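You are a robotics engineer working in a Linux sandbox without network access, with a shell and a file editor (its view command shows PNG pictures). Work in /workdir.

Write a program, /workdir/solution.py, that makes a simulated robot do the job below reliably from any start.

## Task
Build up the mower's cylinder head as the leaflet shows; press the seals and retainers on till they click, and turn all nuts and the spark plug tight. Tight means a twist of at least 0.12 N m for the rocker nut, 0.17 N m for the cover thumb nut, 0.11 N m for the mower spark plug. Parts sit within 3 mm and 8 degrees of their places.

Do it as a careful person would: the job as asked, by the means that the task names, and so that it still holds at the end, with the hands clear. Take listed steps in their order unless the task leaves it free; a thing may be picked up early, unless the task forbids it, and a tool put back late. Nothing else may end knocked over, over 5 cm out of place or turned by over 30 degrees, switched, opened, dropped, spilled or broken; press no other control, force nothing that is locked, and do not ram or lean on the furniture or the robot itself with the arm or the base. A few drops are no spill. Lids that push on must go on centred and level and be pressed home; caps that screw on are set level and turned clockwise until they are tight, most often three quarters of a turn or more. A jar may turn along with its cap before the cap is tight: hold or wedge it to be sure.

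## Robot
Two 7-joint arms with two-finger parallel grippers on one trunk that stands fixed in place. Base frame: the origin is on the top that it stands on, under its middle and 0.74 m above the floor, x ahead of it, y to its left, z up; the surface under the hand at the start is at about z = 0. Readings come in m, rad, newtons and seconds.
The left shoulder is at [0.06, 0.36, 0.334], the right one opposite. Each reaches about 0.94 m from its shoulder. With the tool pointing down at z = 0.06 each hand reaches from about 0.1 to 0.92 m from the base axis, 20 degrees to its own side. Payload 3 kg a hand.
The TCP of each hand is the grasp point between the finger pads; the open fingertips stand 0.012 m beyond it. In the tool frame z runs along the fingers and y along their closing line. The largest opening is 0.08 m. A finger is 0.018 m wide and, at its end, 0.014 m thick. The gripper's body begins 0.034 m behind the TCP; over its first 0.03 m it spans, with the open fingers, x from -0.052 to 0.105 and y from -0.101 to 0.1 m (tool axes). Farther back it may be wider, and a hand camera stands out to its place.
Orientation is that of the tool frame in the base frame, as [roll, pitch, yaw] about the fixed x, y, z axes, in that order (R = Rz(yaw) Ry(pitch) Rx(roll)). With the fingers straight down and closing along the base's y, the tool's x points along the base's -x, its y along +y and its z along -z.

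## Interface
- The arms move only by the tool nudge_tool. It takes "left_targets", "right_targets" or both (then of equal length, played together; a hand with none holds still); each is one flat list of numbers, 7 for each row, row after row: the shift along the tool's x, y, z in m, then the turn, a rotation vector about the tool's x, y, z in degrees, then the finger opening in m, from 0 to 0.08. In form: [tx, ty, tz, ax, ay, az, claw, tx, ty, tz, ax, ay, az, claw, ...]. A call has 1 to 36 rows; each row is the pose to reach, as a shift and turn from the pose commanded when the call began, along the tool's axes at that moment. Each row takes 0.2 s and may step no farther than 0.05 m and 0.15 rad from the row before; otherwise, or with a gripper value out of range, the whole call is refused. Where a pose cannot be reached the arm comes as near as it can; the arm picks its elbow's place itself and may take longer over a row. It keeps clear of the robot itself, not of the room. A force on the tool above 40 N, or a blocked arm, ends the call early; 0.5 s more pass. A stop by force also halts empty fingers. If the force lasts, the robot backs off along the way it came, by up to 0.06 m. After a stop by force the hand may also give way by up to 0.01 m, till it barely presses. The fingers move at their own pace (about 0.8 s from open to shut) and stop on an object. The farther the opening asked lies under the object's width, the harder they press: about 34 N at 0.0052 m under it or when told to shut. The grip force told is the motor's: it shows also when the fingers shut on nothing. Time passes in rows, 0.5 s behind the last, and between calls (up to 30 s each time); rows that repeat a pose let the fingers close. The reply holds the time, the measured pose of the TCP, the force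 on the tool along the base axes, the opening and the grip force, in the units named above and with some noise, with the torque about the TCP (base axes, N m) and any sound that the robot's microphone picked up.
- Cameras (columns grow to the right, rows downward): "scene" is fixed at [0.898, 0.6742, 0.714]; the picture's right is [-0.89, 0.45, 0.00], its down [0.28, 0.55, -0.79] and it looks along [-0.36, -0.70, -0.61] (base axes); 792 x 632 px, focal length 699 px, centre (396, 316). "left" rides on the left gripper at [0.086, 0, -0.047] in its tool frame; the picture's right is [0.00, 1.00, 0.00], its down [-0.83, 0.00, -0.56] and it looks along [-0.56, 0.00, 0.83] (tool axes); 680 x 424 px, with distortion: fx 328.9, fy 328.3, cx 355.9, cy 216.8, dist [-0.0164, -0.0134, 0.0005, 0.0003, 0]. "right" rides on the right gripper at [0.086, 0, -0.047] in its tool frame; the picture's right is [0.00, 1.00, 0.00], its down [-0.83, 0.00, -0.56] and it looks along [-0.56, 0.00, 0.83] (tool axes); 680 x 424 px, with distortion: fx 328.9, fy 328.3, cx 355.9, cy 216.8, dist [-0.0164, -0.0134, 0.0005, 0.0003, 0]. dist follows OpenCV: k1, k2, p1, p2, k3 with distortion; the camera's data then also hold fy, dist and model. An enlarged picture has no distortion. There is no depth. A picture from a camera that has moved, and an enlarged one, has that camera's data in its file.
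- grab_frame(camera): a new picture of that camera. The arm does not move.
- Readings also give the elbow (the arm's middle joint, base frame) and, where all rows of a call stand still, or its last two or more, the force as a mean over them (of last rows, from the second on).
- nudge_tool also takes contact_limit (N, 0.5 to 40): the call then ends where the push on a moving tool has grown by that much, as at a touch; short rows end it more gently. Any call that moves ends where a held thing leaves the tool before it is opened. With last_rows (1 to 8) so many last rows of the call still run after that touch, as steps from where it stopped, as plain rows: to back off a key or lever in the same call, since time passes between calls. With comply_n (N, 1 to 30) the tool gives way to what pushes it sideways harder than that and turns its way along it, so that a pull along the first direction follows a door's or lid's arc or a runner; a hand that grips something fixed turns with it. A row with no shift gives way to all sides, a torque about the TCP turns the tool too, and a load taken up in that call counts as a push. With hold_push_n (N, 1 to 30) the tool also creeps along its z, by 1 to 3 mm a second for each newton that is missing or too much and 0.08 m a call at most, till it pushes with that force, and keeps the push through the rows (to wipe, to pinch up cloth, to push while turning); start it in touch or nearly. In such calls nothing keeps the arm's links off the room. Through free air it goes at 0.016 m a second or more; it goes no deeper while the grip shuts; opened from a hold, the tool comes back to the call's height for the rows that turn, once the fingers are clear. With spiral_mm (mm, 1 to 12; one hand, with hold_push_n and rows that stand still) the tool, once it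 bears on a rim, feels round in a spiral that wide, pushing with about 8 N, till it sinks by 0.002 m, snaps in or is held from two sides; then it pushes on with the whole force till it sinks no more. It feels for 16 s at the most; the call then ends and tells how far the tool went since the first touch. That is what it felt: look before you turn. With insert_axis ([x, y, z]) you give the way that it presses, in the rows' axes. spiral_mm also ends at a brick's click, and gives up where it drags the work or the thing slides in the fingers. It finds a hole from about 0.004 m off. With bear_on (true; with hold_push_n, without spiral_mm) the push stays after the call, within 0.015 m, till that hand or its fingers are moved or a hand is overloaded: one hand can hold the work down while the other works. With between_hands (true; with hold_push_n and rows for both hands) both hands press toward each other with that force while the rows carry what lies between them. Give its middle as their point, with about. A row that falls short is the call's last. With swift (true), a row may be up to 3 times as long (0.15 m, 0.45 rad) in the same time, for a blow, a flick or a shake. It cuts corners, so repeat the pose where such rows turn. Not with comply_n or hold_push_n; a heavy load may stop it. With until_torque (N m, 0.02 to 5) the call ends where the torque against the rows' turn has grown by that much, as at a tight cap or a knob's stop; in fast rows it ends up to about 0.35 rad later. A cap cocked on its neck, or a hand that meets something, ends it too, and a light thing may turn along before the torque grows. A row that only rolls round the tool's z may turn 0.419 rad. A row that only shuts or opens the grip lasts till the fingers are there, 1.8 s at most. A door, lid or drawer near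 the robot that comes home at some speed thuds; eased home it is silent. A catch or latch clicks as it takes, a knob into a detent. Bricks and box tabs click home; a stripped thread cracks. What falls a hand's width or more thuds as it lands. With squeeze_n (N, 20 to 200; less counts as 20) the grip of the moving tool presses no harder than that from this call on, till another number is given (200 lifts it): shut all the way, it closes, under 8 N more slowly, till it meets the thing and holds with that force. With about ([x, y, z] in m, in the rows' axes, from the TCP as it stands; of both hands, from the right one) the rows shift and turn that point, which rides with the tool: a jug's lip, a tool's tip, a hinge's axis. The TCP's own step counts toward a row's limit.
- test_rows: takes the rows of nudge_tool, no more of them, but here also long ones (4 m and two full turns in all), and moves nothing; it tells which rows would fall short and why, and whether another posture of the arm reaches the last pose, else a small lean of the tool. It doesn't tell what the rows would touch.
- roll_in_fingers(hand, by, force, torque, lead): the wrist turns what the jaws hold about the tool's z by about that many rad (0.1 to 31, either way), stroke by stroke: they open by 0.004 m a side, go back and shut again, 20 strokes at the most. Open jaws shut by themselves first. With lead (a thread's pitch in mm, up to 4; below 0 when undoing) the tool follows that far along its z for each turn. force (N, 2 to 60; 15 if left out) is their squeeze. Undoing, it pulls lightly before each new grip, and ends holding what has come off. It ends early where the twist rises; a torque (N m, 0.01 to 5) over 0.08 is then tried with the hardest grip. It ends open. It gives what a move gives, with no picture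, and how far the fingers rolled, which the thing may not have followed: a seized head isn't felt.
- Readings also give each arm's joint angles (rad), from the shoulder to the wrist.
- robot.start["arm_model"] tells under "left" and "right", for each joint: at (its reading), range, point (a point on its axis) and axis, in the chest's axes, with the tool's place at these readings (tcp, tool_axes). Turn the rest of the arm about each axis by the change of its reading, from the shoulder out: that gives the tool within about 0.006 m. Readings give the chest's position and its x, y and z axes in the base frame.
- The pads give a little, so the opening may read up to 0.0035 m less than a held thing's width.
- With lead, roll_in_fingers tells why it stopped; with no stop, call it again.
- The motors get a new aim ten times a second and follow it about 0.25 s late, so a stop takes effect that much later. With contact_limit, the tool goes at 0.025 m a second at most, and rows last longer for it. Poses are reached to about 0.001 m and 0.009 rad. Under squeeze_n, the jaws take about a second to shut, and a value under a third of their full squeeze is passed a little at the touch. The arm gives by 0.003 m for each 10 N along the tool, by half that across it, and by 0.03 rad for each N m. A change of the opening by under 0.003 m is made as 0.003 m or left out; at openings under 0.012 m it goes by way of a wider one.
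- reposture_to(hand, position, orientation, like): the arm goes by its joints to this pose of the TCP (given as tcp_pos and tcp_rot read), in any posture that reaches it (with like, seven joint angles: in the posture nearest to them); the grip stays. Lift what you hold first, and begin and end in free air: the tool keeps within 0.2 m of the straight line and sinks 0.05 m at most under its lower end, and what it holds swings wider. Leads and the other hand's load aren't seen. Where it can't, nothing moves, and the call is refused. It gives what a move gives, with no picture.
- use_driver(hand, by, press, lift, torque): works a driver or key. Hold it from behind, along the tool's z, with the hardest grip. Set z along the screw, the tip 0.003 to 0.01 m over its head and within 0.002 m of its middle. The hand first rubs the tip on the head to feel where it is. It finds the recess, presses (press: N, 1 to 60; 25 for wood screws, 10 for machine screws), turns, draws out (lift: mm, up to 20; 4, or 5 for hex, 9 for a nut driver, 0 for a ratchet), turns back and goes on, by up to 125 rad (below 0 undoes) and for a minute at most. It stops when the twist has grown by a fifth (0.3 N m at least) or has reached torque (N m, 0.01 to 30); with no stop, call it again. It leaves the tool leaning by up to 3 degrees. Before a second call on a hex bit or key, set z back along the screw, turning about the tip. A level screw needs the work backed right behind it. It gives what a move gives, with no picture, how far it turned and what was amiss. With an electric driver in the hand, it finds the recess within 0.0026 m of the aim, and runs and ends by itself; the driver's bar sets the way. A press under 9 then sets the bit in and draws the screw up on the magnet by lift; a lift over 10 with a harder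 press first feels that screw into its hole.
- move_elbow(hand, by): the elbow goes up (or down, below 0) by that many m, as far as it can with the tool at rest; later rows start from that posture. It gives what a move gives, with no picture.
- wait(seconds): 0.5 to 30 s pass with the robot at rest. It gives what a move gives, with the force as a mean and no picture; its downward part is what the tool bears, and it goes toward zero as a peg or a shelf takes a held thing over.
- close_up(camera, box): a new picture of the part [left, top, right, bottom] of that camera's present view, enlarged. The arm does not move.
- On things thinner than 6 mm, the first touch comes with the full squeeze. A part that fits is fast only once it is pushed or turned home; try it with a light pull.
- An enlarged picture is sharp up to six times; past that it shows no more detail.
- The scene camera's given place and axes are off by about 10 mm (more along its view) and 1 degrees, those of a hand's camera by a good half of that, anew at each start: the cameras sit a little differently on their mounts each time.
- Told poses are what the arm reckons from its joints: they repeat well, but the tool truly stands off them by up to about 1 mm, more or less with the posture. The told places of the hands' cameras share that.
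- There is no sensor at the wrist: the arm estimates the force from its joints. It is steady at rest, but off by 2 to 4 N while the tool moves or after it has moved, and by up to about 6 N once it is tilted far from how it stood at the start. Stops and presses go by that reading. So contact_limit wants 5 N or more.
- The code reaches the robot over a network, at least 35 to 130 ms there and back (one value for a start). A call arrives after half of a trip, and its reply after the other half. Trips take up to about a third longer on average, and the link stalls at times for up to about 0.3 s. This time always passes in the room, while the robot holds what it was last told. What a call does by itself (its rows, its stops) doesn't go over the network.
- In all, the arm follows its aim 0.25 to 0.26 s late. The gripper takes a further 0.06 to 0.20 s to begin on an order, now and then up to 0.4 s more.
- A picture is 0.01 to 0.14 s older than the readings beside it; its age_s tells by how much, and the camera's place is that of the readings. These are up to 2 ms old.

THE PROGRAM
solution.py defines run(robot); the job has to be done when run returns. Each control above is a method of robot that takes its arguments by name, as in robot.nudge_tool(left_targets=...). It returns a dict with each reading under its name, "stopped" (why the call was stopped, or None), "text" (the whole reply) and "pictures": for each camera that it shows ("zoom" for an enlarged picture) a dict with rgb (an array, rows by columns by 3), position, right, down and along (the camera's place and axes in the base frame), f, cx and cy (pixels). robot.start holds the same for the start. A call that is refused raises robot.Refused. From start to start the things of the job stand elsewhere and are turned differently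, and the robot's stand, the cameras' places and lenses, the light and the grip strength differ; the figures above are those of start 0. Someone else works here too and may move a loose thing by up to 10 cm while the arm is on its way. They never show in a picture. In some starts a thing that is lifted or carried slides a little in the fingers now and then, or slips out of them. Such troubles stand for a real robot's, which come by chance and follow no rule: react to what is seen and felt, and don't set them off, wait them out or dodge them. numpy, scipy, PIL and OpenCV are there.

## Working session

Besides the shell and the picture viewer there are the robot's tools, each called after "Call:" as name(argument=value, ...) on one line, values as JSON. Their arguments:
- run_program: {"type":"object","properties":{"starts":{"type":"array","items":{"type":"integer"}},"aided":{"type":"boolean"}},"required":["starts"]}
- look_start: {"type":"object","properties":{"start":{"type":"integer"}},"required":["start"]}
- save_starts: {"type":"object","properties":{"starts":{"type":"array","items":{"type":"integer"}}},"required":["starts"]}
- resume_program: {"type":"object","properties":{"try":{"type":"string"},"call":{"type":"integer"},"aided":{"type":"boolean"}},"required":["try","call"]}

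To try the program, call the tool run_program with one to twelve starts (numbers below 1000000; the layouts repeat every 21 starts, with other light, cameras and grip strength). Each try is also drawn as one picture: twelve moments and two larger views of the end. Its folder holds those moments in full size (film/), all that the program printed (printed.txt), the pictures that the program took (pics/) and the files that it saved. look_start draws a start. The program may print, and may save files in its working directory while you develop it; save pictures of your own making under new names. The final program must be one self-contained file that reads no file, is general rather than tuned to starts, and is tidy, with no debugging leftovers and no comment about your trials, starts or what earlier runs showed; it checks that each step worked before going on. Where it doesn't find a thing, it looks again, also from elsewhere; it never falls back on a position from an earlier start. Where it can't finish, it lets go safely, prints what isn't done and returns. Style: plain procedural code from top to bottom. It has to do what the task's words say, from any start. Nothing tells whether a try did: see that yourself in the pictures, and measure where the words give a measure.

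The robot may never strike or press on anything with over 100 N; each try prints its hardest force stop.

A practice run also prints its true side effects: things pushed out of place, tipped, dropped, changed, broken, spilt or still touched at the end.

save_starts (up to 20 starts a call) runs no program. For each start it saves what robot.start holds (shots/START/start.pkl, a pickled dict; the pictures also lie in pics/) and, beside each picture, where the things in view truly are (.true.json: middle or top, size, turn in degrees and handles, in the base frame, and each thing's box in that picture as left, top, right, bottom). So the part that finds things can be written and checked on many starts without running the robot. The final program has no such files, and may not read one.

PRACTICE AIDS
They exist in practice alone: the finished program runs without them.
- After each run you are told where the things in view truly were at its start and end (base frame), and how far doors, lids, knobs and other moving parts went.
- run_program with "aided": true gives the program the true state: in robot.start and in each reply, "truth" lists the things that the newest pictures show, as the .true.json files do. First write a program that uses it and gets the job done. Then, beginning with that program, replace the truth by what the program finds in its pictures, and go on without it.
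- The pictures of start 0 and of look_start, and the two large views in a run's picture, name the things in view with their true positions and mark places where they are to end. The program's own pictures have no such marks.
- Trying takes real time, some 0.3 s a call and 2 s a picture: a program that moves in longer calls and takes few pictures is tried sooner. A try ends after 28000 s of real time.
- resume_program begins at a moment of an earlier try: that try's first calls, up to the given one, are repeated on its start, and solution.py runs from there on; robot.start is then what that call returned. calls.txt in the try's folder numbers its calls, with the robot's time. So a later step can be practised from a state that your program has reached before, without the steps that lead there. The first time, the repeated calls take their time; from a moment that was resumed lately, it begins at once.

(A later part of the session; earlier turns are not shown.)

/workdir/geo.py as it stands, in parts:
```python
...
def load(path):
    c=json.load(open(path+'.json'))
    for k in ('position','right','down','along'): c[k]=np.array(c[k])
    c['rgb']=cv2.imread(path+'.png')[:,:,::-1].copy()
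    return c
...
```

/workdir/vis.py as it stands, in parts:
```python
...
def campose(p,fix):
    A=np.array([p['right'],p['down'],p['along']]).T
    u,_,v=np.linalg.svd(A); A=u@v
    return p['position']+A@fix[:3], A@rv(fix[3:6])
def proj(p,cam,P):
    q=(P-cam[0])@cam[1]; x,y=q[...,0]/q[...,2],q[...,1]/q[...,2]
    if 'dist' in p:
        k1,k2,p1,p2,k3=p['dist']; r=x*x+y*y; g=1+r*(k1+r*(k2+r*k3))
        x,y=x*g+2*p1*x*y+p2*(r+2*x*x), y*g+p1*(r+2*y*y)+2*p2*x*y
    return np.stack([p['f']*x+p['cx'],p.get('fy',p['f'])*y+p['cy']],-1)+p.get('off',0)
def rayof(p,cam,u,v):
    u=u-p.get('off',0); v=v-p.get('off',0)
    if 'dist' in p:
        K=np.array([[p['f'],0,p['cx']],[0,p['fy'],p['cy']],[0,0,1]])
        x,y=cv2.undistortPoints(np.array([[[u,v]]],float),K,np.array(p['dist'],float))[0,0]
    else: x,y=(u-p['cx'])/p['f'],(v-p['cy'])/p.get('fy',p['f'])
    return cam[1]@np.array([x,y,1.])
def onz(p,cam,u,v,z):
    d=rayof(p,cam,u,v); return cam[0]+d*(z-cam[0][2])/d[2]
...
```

View /workdir/pics/a.png

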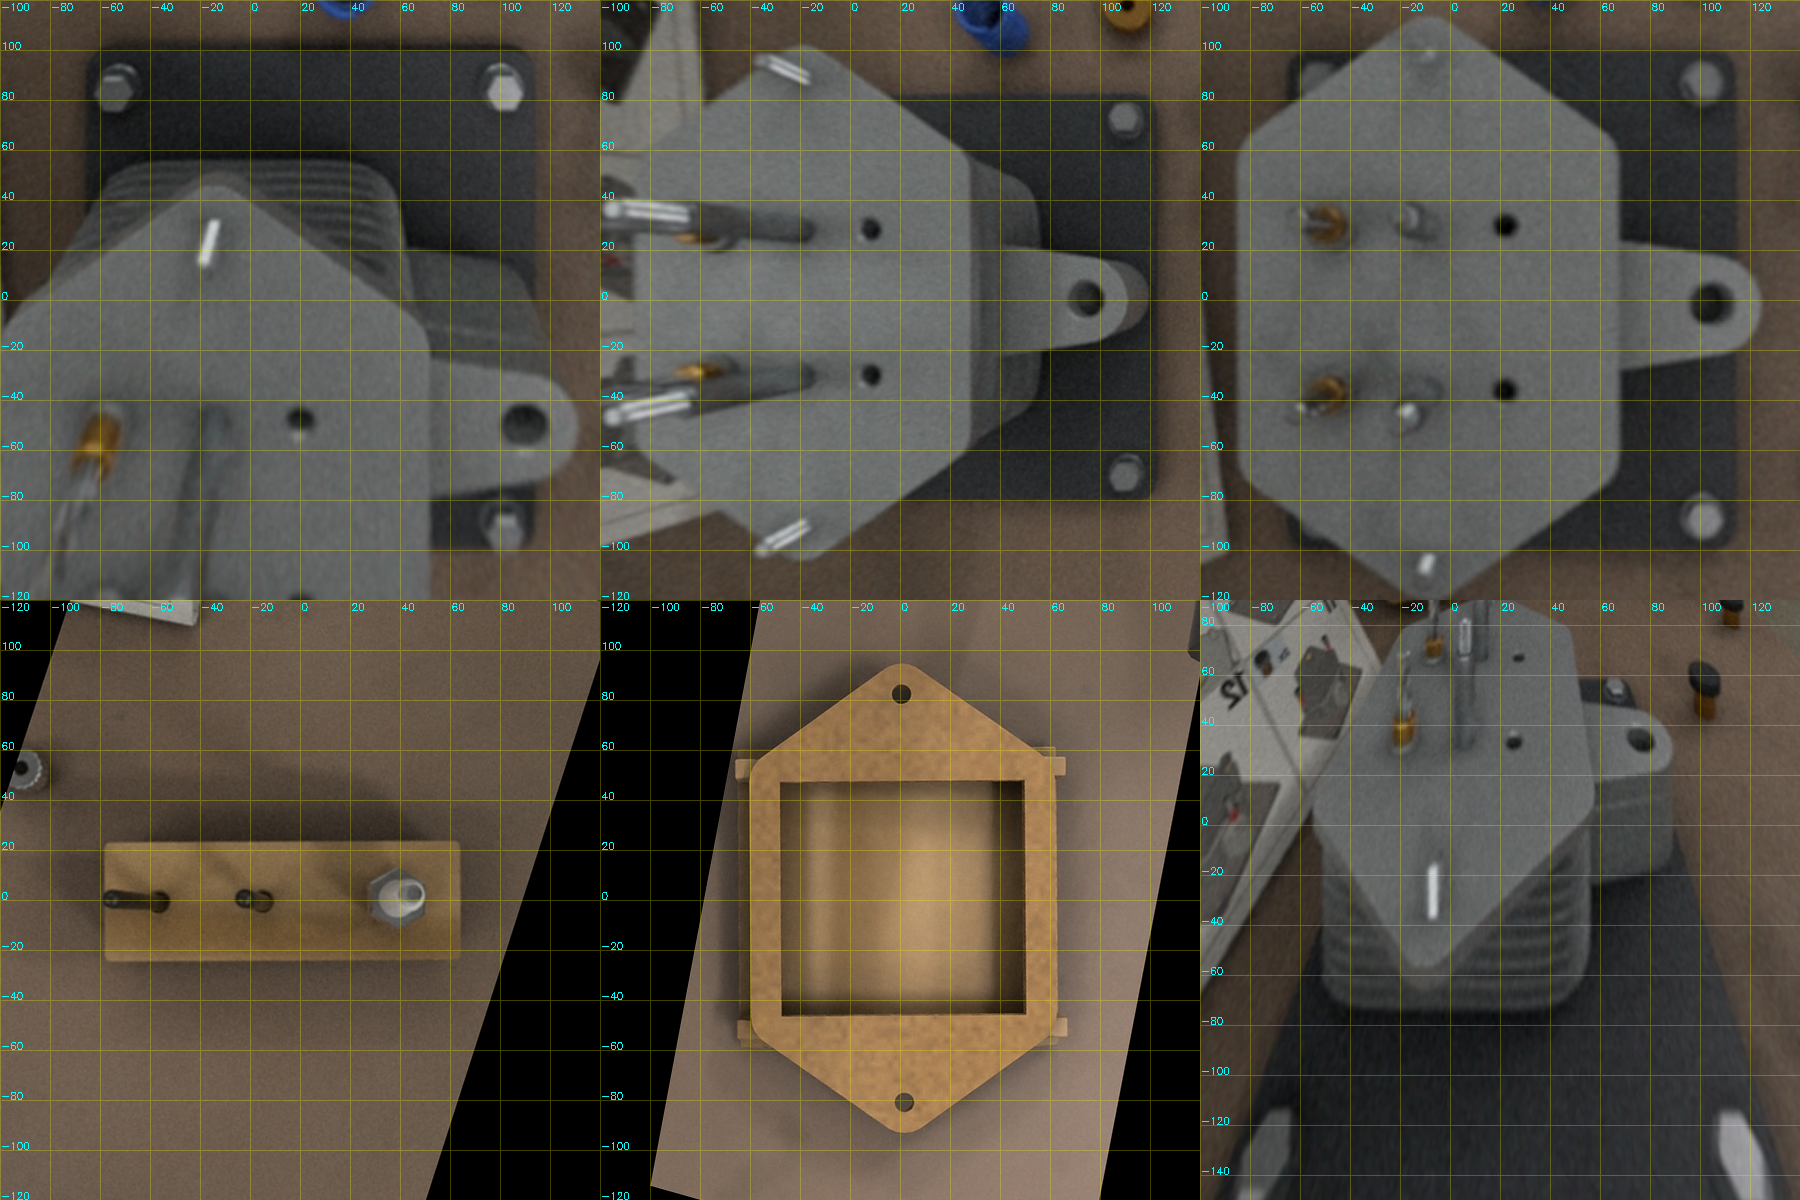

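```bash
cd /workdir; cat > cstat.py <<'E'
import pickle,numpy as np,json,collections
from vis import *
S=collections.defaultdict(list)
R={'valve spring':(.0105,.030),'rocker arm':(.006,.015),'guide plate':(.019,.003),'cork gasket':(.055,.02),'rocker cover':(.03,.075),'stem seal':(.005,.012),'spring retainer':(.008,.01),'rocker nut':(.006,.015),'cover thumb nut':(.005,.032)}
for s in range(6):
    L=pickle.load(open(f'runs/015_start{s}/log.pkl','rb'))
    for i in (0,5,10):
        p=L[i]; p['off']=-.5; cam=campose(p,np.zeros(6)); im=np.log(cv2.GaussianBlur(p['rgb'].astype(np.float32),(0,0),1)+4)
        g=np.stack(np.meshgrid(np.arange(.35,.66,.01),np.arange(-.45,.45,.01),[0]),-1).reshape(-1,3); uv=proj(p,cam,g).round().astype(int); k=(uv[:,0]>0)&(uv[:,0]<680)&(uv[:,1]>0)&(uv[:,1]<330)
        c=im[uv[k,1],uv[k,0]]; f=np.stack([c[:,0]-c[:,1],c[:,1]-c[:,2],c.mean(1)],1); ref=np.median(f,0); S['table'].append(ref); d=f-ref; S['tablemad'].append(np.median(abs(d),0))
        for t in p['truth']:
            if t['name'] not in R: continue
            r,z=R[t['name']]; u,v,u2,v2=t['box']; 
            if v2>325 or u<2 or u2>678: continue
            # best of small shifts: most unlike the table
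            a=np.linspace(0,6.28,16); best=None
            for dx in range(-8,9):
              for dy in range(-8,9):
                q=proj(p,cam,np.array([*t['centre'][:2],z])+r*np.stack([np.cos(a),np.sin(a),0*a],1))+[dx,dy]; q=q.round().astype(int).clip(0,[679,423]); c=im[q[:,1],q[:,0]]
                f=np.median(np.stack([c[:,0]-c[:,1],c[:,1]-c[:,2],c.mean(1)],1),0)-ref; sc=np.hypot(f[0],f[1])
                if best is None or sc>best[0]: best=(sc,f)
            S[t['name']].append(best[1])
np.set_printoptions(precision=2,suppress=True)
for k,v in S.items(): v=np.array(v); print(k,len(v),'min',v.min(0),'med',np.median(v,0),'max',v.max(0))
E
python cstat.py
```

```text
Traceback (most recent call last):
  File "/workdir/cstat.py", line 13, in <module>
    r,z=R[t['name']]; u,v,u2,v2=t['box'];
                                ~^^^^^^^
KeyError: 'box'
```

```bash
cd /workdir; sed -i "s/u,v,u2,v2=t\['box'\]; /u,v2=proj(p,cam,np.array(t['centre'])); u2=u/" cstat.py; sed -i 's/v2>325 or u<2 or u2>678/v2>315 or u<20 or u2>660/' cstat.py; python cstat.py
```

```text
table 18 min [0.04 0.06 4.48] med [0.13 0.14 4.63] max [0.19 0.22 4.85]
tablemad 18 min [0.01 0.01 0.08] med [0.02 0.02 0.12] max [0.03 0.04 0.18]
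valve spring 29 min [-0.64 -0.75 -0.52] med [-0.53 -0.7  -0.35] max [-0.3  -0.5  -0.06]
spring retainer 31 min [ 0.11  0.46 -0.39] med [ 0.16  0.54 -0.24] max [0.19 0.58 0.16]
rocker nut 27 min [-0.16 -0.16 -0.05] med [-0.14 -0.13  0.13] max [-0.13 -0.1   0.66]
cork gasket 13 min [ 0.1   0.28 -0.51] med [ 0.12  0.29 -0.17] max [0.13 0.31 0.04]
rocker cover 10 min [-0.18 -0.22 -0.77] med [-0.17 -0.2  -0.62] max [-0.15 -0.19 -0.56]
rocker arm 17 min [ 0.62 -0.07 -0.81] med [ 0.78 -0.01 -0.26] max [ 0.89  0.07 -0.06]
stem seal 16 min [-0.83  0.24 -0.42] med [-0.72  0.27 -0.27] max [-0.66  0.31 -0.22]
guide plate 6 min [-0.03  0.56 -0.13] med [-0.02  0.57  0.03] max [0.   0.6  0.27]
cover thumb nut 6 min [-0.17 -0.18 -0.93] med [-0.16 -0.17 -0.59] max [ 0.19  0.33 -0.48]
```

```bash
cd /workdir; python - <<'E'
import pickle,numpy as np
from vis import *
C={0:((342,103),(424,126)),1:((294,97),(374,125)),2:((284,102),(363,108)),3:((287,93),(358,121)),4:((329,114),(407,112)),5:((297,110),(380,120))}
for s,(a,b) in C.items():
    L=pickle.load(open(f'runs/015_start{s}/log.pkl','rb'))
    A=onz(L[0],campose(L[0],np.zeros(6)),*a,0); B=onz(L[5],campose(L[5],np.zeros(6)),*b,0)
    print(s,A.round(3),B.round(3),np.linalg.norm(A-B).round(3))
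    if s==0: A0,B0=A,B
p=pickle.load(open('shots/0/start.pkl','rb'))['pictures']['scene']; cam=campose(p,np.zeros(6))
print(onz(p,cam,673,437,0))
t=(A0-B0)/np.linalg.norm(A0-B0)
for P,uv in ((A0,(781,243)),(B0,(547,135))):
    d=rayof(p,cam,*uv); q=cam[0]+d*((P-cam[0])@t)/(d@t); print(q.round(3),(q-P).round(3))
E
```

```text
0 [0.282 0.249 0.   ] [ 0.319 -0.164  0.   ] 0.415
1 [0.273 0.172 0.   ] [ 0.317 -0.241  0.   ] 0.416
2 [0.279 0.156 0.   ] [ 0.289 -0.257  0.   ] 0.412
3 [0.264 0.162 0.   ] [ 0.31  -0.266  0.   ] 0.43
4 [0.299 0.227 0.   ] [ 0.298 -0.188  0.   ] 0.415
5 [0.291 0.177 0.   ] [ 0.307 -0.232  0.   ] 0.409
[2.66051450e-01 2.64529386e-01 1.11022302e-16]
[0.147 0.237 0.261] [-0.135 -0.012  0.261]
[ 0.19  -0.176  0.25 ] [-0.128 -0.011  0.25 ]
```

```bash
cd /workdir; python dims.py 2>&1 | tail -12; cat runs/008_start0/solution.py | head -50; cat runs/010_start0/solution.py | head -40
```

```text
seal X=660.71 Y=132.85 Z=0.72 h=3.22 r=7.18 rz=11.74 g=6.86
ret X=516.07 Y=82.64 Z=1.40 h=3.22 hz=8.96 r=12.46 rt=11.46 c=4.74 bz=3.84
nut X=482.22 Y=182.54 Z=0.82 h=3.20 r=8.68
thumb X=659.78 Y=-237.01 Z=0.78 r=11.45 rz=30.27 b=20.89 s=7.94
plate X=642.41 Y=-19.66 Z=1.26 yaw=167.44 a=13.79 b=29.81 r=8.12 t=2.68 big=6.12 small=4.55 tr=1.07 tz=18.27
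rocker X=622.08 Y=228.61 yaw=-476.12 top=15.51 bot=5.93 n=36.94 nw=3.95 m=29.93 mw=6.18 w=10.95 tw=8.21 tc=23.82 tr=8.44 h=3.35
gasket X=311.44 Y=-337.11 Z=20.85 yaw=202.16 a=47.82 b=45.83 h=3.62 v=79.96
cover X=598.84 Y=-407.35 Z=1.40 yaw=247.88 t=4.17 k=12.66 kz=96.36 h=3.68 a=36.58 b=35.13 r=10.91 top=71.29 n=11.00
import sys; sys.path.insert(0,'/workdir')
from dev import *
def run(robot):
    init(robot)
    h='left'
    for xy,v in [((0.6607,0.1329),.026),((.6716,.066),-.026)]:
        pick(h,xy,0.004,0,0.03,tag='seal'); setdown(h,(-.03,v),.044,.006,.0033,0,.022,'seal'); press(h,(-.03,v),.018,0,'seal')
    truth(['seal'])
    for xy,v,yaw in [((.5715,.0216),.026,0),((.4536,.072),-.026,-90)]:
        pick(h,xy,0.018,yaw,0.04,tag='spring'); setdown(h,(-.03,v),.044,.0,.0173,0,.032,'spring'); rel(h,[0,0,.07],.032,n=3)
    truth(['spring'])
    for xy,v,yaw in [((.5161,.0826),.026,-90),((.3777,.154),-.026,-90)]:
        pick(h,xy,0.004,yaw,0.04,tag='ret'); setdown(h,(-.03,v),.044,.027,.0033,0,.032,'ret'); press(h,(-.03,v),.042,0,'ret',0.012)
    truth(['spring'])
    pick(h,(.6424,-.0197),0.013,9.6,0.02,tag='plate'); setdown(h,(.012,0),.061,.008,.0123,0,.014,'plate'); rel(h,[0,0,.07],.014,n=3)
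    truth(['plate'])
    snap(h,None,'end')
    save()
import sys; sys.path.insert(0,'/workdir')
from dev import *
def run(robot):
    init(robot)
    h='left'
    try:
        snap(h,box(345,300,1.6),'rocker held')
        setdown(h,(0,-.026),.061,.040,.0043,0,.030,'rocker'); rel(h,[0,0,.07],.030,n=3)
        truth(['rocker arm'])
        snap(h,box(345,200,2),'rocker')
        pick(h,(.4822,.1825),0.005,-30,0.034,tag='nut')
        setdown(h,(0,-.026),.061,.056,.0043,0,0,'nut')
        truth(['rocker nut'])
    finally: save()
```

```bash
cd /workdir; cat runs/016_start0/solution.py | head -60; cat runs/017_start0/solution.py | head -50; grep -iE "spiral|stopped" runs/008_start0/printed.txt | head -8 | cut -c1-700
```

```text
import sys; sys.path.insert(0,'/workdir')
from dev import *
import dev
def T(name,h='right'):
    return [(t['centre'],t['yaw'],t['tilt'],t['foot_top_z']) for t in call('grab_frame',camera=h)['truth'] if name in t['name']]
def run(robot):
    init(robot); h='right'
    dev.H0[:]=[.41583,-.061,.085]
    try:
        goto('left',[.45,.38,.35],ori(0))
        g=np.array([.3114,-.3371,0])+rz(.202)@[.054,0,.0165+.012]; R=ori(90+11.57)
        goto(h,g+[0,0,.2],R,.024); goto(h,g+[0,0,.04],R,.024); sh('down',exact(h,g,R,.024),h=h); snap(h,None,'g open')
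        sh('shut',rel(h,[0,0,0],0,hold=2),h=h); snap(h,None,'g shut'); sh('lift',rel(h,[0,0,.2],0,n=6),T('gasket'),h=h)
        R=ori(90.3)
        for du,dv in [(0,0),(.0013,0),(0,.0013),(-.002,0)]:
            goto(h,hp(.054,0,.11),R,0); goto(h,hp(.054+du,dv,.04),R,0)
            sh('hover',exact(h,hp(.054+du,dv,.0235+.012),R,0),T('gasket'),h=h); snap(h,None,'g hover')
            sh('drop',rel(h,[0,0,0],.024,hold=1),T('gasket'),h=h); snap(h,None,'g drop')
            if du==-.002 and T('gasket')[0][3][0]<.09: break
            z=T('gasket')[0][0][2]-.085-.0015
            goto(h,hp(.054,0,.0235+.012),R,.024)
            sh('redown',goto(h,hp(.054,0,z+.012),R,.024,step=.005,contact_limit=8),h=h)
            sh('shut',rel(h,[0,0,0],0,hold=2),T('gasket'),h=h); rel(h,[0,0,.03],0,n=2)
        else:
            exact(h,hp(.054,0,.0235+.012),R,0); sh('drop',rel(h,[0,0,0],.024,hold=1),T('gasket'),h=h)
        rel(h,[0,0,.12],.024,n=3)
        c=np.array([.5988,-.4074,.081+.012]); R=ori(90+14.2)
        goto(h,c+[0,0,.15],R,.04); goto(h,c+[0,0,.04],R,.04); sh('down',exact(h,c,R,.04),h=h); snap(h,None,'c open')
        sh('shut',rel(h,[0,0,0],0,hold=2),T('rocker cover'),h=h); snap(h,None,'c shut'); sh('lift',rel(h,[0,0,.18],0,n=6),T('rocker cover'),h=h)
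        R=ori(90.3); goto(h,hp(0,0,.093+.09),R,0); snap(h,None,'c high')
        sh('hover',exact(h,hp(0,0,.093+.021),R,0),T('rocker cover'),h=h); snap(h,None,'c hover'); snap(h,box(345,100,2.2),'c hover')
        sh('desc',rel(h,[0,0,-.022],0,n=5,contact_limit=6),T('rocker cover'),h=h)
        if pose(h)[0][2]>.085+.093+.008: sh('spiral',rel(h,[0,0,0],0,n=3,hold_push_n=8,spiral_mm=3),T('rocker cover'),h=h)
        sh('open',rel(h,[0,0,0],.04,hold=1),T('rocker cover'),h=h); rel(h,[0,0,.08],.04,n=3); snap(h,None,'c done')
        pick(h,(.6598,-.237),.022,45,.04,tag='thumb')
        setdown(h,(0,-.08),.017,.013,.022,90,0,'thumb'); print(T('thumb'))
    finally: save()
import sys; sys.path.insert(0,'/workdir')
from dev import *
import dev
def run(robot):
    init(robot); h='right'
    dev.H0[:]=[.41583,-.061,.085]
    try:
        settle()
        sh('first',turn(h,35,0,n=2),T('thumb'),h)
        turn(h,0,.03); p=hp(0,-.08,.034+.012); sh('low',goto(h,p,ori(90),.03,step=.003,contact_limit=8),h=h)
        for s in (1,-1):
            sh('probe',turn(h,s*80,.03,n=20,until_torque=.4),h=h); goto(h,p,ori(90),.03)
        for k in range(40):
            q=hp(0,-.08,.012+max(.034,.0146+.022-k*.0002))
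            P=[(q,ori(90+35),.029)] if k else []
            if k==0: goto(h,q,ori(125),.029)
            r=call('nudge_tool',right_targets=[float(x) for x in [0,0,0,0,0,0,0]+[x for i in (1,2,3) for x in (0,0,0,0,0,70*i/3,0)]+[0,0,0,0,0,70,.029]+[x for i in (2,1,0) for x in (0,0,.0002*(k<13),0,0,70*i/3,.029)]])
            if k%4==0 or k>27: sh(f'stroke{k}',r,T('thumb'),h)
        turn(h,0,0)
        M=[turn(h,3,0) for i in range(24)]; print([m['right_moment'][2] for m in M],[m['right_gripper_width'] for m in M],T('thumb'))
        turn(h,0,.029); turn(h,-72,.029,n=3)
        M=[turn(h,6,.029) for i in range(12)]; print([m['right_moment'][2] for m in M])
        rel(h,[0,-.02,.1],.029,n=3); goto(h,[.45,-.38,.35],ori(0),.08)
        h='left'; dev.H0[:]=[.41583,-.06012,.0855]
        c=np.array([.3733,.375,.074]); R=ori(0,35)
        goto(h,c+[0,0,.12],R,.03); snap(h,box(345,200,2),'plug above'); goto(h,c+[0,0,.04],R,.03); sh('down',exact(h,c,R,.03)); snap(h,box(345,300,1.8),'p open')
        sh('shut',rel(h,[0,0,0],0,hold=2),T('spark',h)); sh('lift',rel(h,[0,0,.16],0,n=6),T('spark',h)); snap(h,box(345,300,1.8),'p held')
        goto(h,hp(.094,0,.16),R,0); goto(h,hp(.094,0,.05),R,0); sh('hover',exact(h,hp(.094,0,-.020+.048),R,0),T('spark',h)); snap(h,box(345,300,1.8),'p hover')
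        sh('desc',rel(h,[0,0,-.02],0,n=5,contact_limit=6),T('spark',h)); snap(h,box(345,300,1.8),'p desc')
    finally: save()
desc 20.4 [386.1 -34.3 108.7] [3.138, 0.001, 3.141] F [-2.8, -1.2, 0.5] M [0.07, -0.3, 0.13] w 0.014 33.9 {'stopped': "stopped in row 10 (left hand): the force on the tool changed by as much as was asked; the commanded pose now lies on the row's line, as far along as the tool got", 'stopped in row 10 (left hand)': "the force on the tool changed by as much as was asked; the commanded pose now lies on the row's line, as far along as the tool got"}
touch 27.4 [385.  -34.5 116.1] [-3.138, -0.002, -3.141] F [-1.7, -1.0, -0.2] M [0.1, -0.26, 0.16] w 0.0098 0.1 {'stopped': "stopped in row 3 (left hand): the force on the tool changed by as much as was asked; the commanded pose now lies on the row's line, as far along as the tool got", 'stopped in row 3 (left hand)': "the force on the tool changed by as much as was asked; the commanded pose now lies on the row's line, as far along as the tool got"}
press 34.3 [385.6 -34.7 115. ] [-3.138, -0.004, -3.141] F [-2.4, 0.3, -1.1] M [0.05, -0.23, 0.02] w 0.0098 0.2 {'stopped': 'stopped in row 2 (left hand): the force on the tool passed its limit at 40 N (the readings are from after the stop); the commanded pose is now the measured one', 'heard': 'snap', 'stops so far': '1, the hardest at 40 N', 'stopped in row 2 (left hand)': 'the force on the tool passed its limit at 40 N (the readings are from after the stop); the commanded pose is now the measured one'}
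desc 54.8 [386.1 -86.9 138. ] [3.138, 0.002, 3.138] F [-1.2, 0.8, 0.5] M [-0.02, -0.04, 0.22] w 0.0136 33.7 {'stopped': "stopped in row 4 (left hand): the force on the tool changed by as much as was asked; the commanded pose now lies on the row's line, as far along as the tool got", 'stops so far': '1, the hardest at 40 N', 'stopped in row 4 (left hand)': "the force on the tool changed by as much as was asked; the commanded pose now lies on the row's line, as far along as the tool got"}
spiral 59.0 [385.8 -86.2 108.5] [-3.141, 0.006, 3.136] F [-1.3, -0.1, 1.6] M [0.12, -0.13, 0.14] w 0.0136 34.3 {'stopped': 'stopped in row 3 (left hand): it sank and bears again, or is held from two sides; the commanded pose is now the measured one', 'the left tool went since the first touch': [-0.0003, 0.0005, -0.0293], 'stops so far': '1, the hardest at 40 N', 'stopped in row 3 (left hand)': 'it sank and bears again, or is held from two sides; the commanded pose is now the measured one'}
touch 65.9 [386.6 -85.6 116.1] [-3.136, -0.004, 3.132] F [-2.3, 0.2, 1.5] M [0.18, -0.23, 0.15] w 0.0095 0.0 {'stopped': "stopped in row 3 (left hand): the force on the tool changed by as much as was asked; the commanded pose now lies on the row's line, as far along as the tool got", 'stops so far': '1, the hardest at 40 N', 'stopped in row 3 (left hand)': "the force on the tool changed by as much as was asked; the commanded pose now lies on the row's line, as far along as the tool got"}
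desc 90.6 [386.4 -34.1 114.7] [-3.138, 0.0, -3.136] F [-2.0, -0.6, 1.3] M [0.09, -0.08, 0.22] w 0.0238 33.8 {'stopped': "stopped in row 11 (left hand): the force on the tool changed by as much as was asked; the commanded pose now lies on the row's line, as far along as the tool got", 'stops so far': '1, the hardest at 40 N', 'stopped in row 11 (left hand)': "the force on the tool changed by as much as was asked; the commanded pose now lies on the row's line, as far along as the tool got"}
desc 115.7 [385.4 -86.2 114.7] [-3.136, 0.004, 3.138] F [-0.3, -0.6, 1.5] M [0.05, 0.04, 0.27] w 0.0241 33.9 {'stopped': "stopped in row 11 (left hand): the force on the tool changed by as much as was asked; the commanded pose now lies on the row's line, as far along as the tool got", 'stops so far': '1, the hardest at 40 N', 'stopped in row 11 (left hand)': "the force on the tool changed by as much as was asked; the commanded pose now lies on the row's line, as far along as the tool got"}
```

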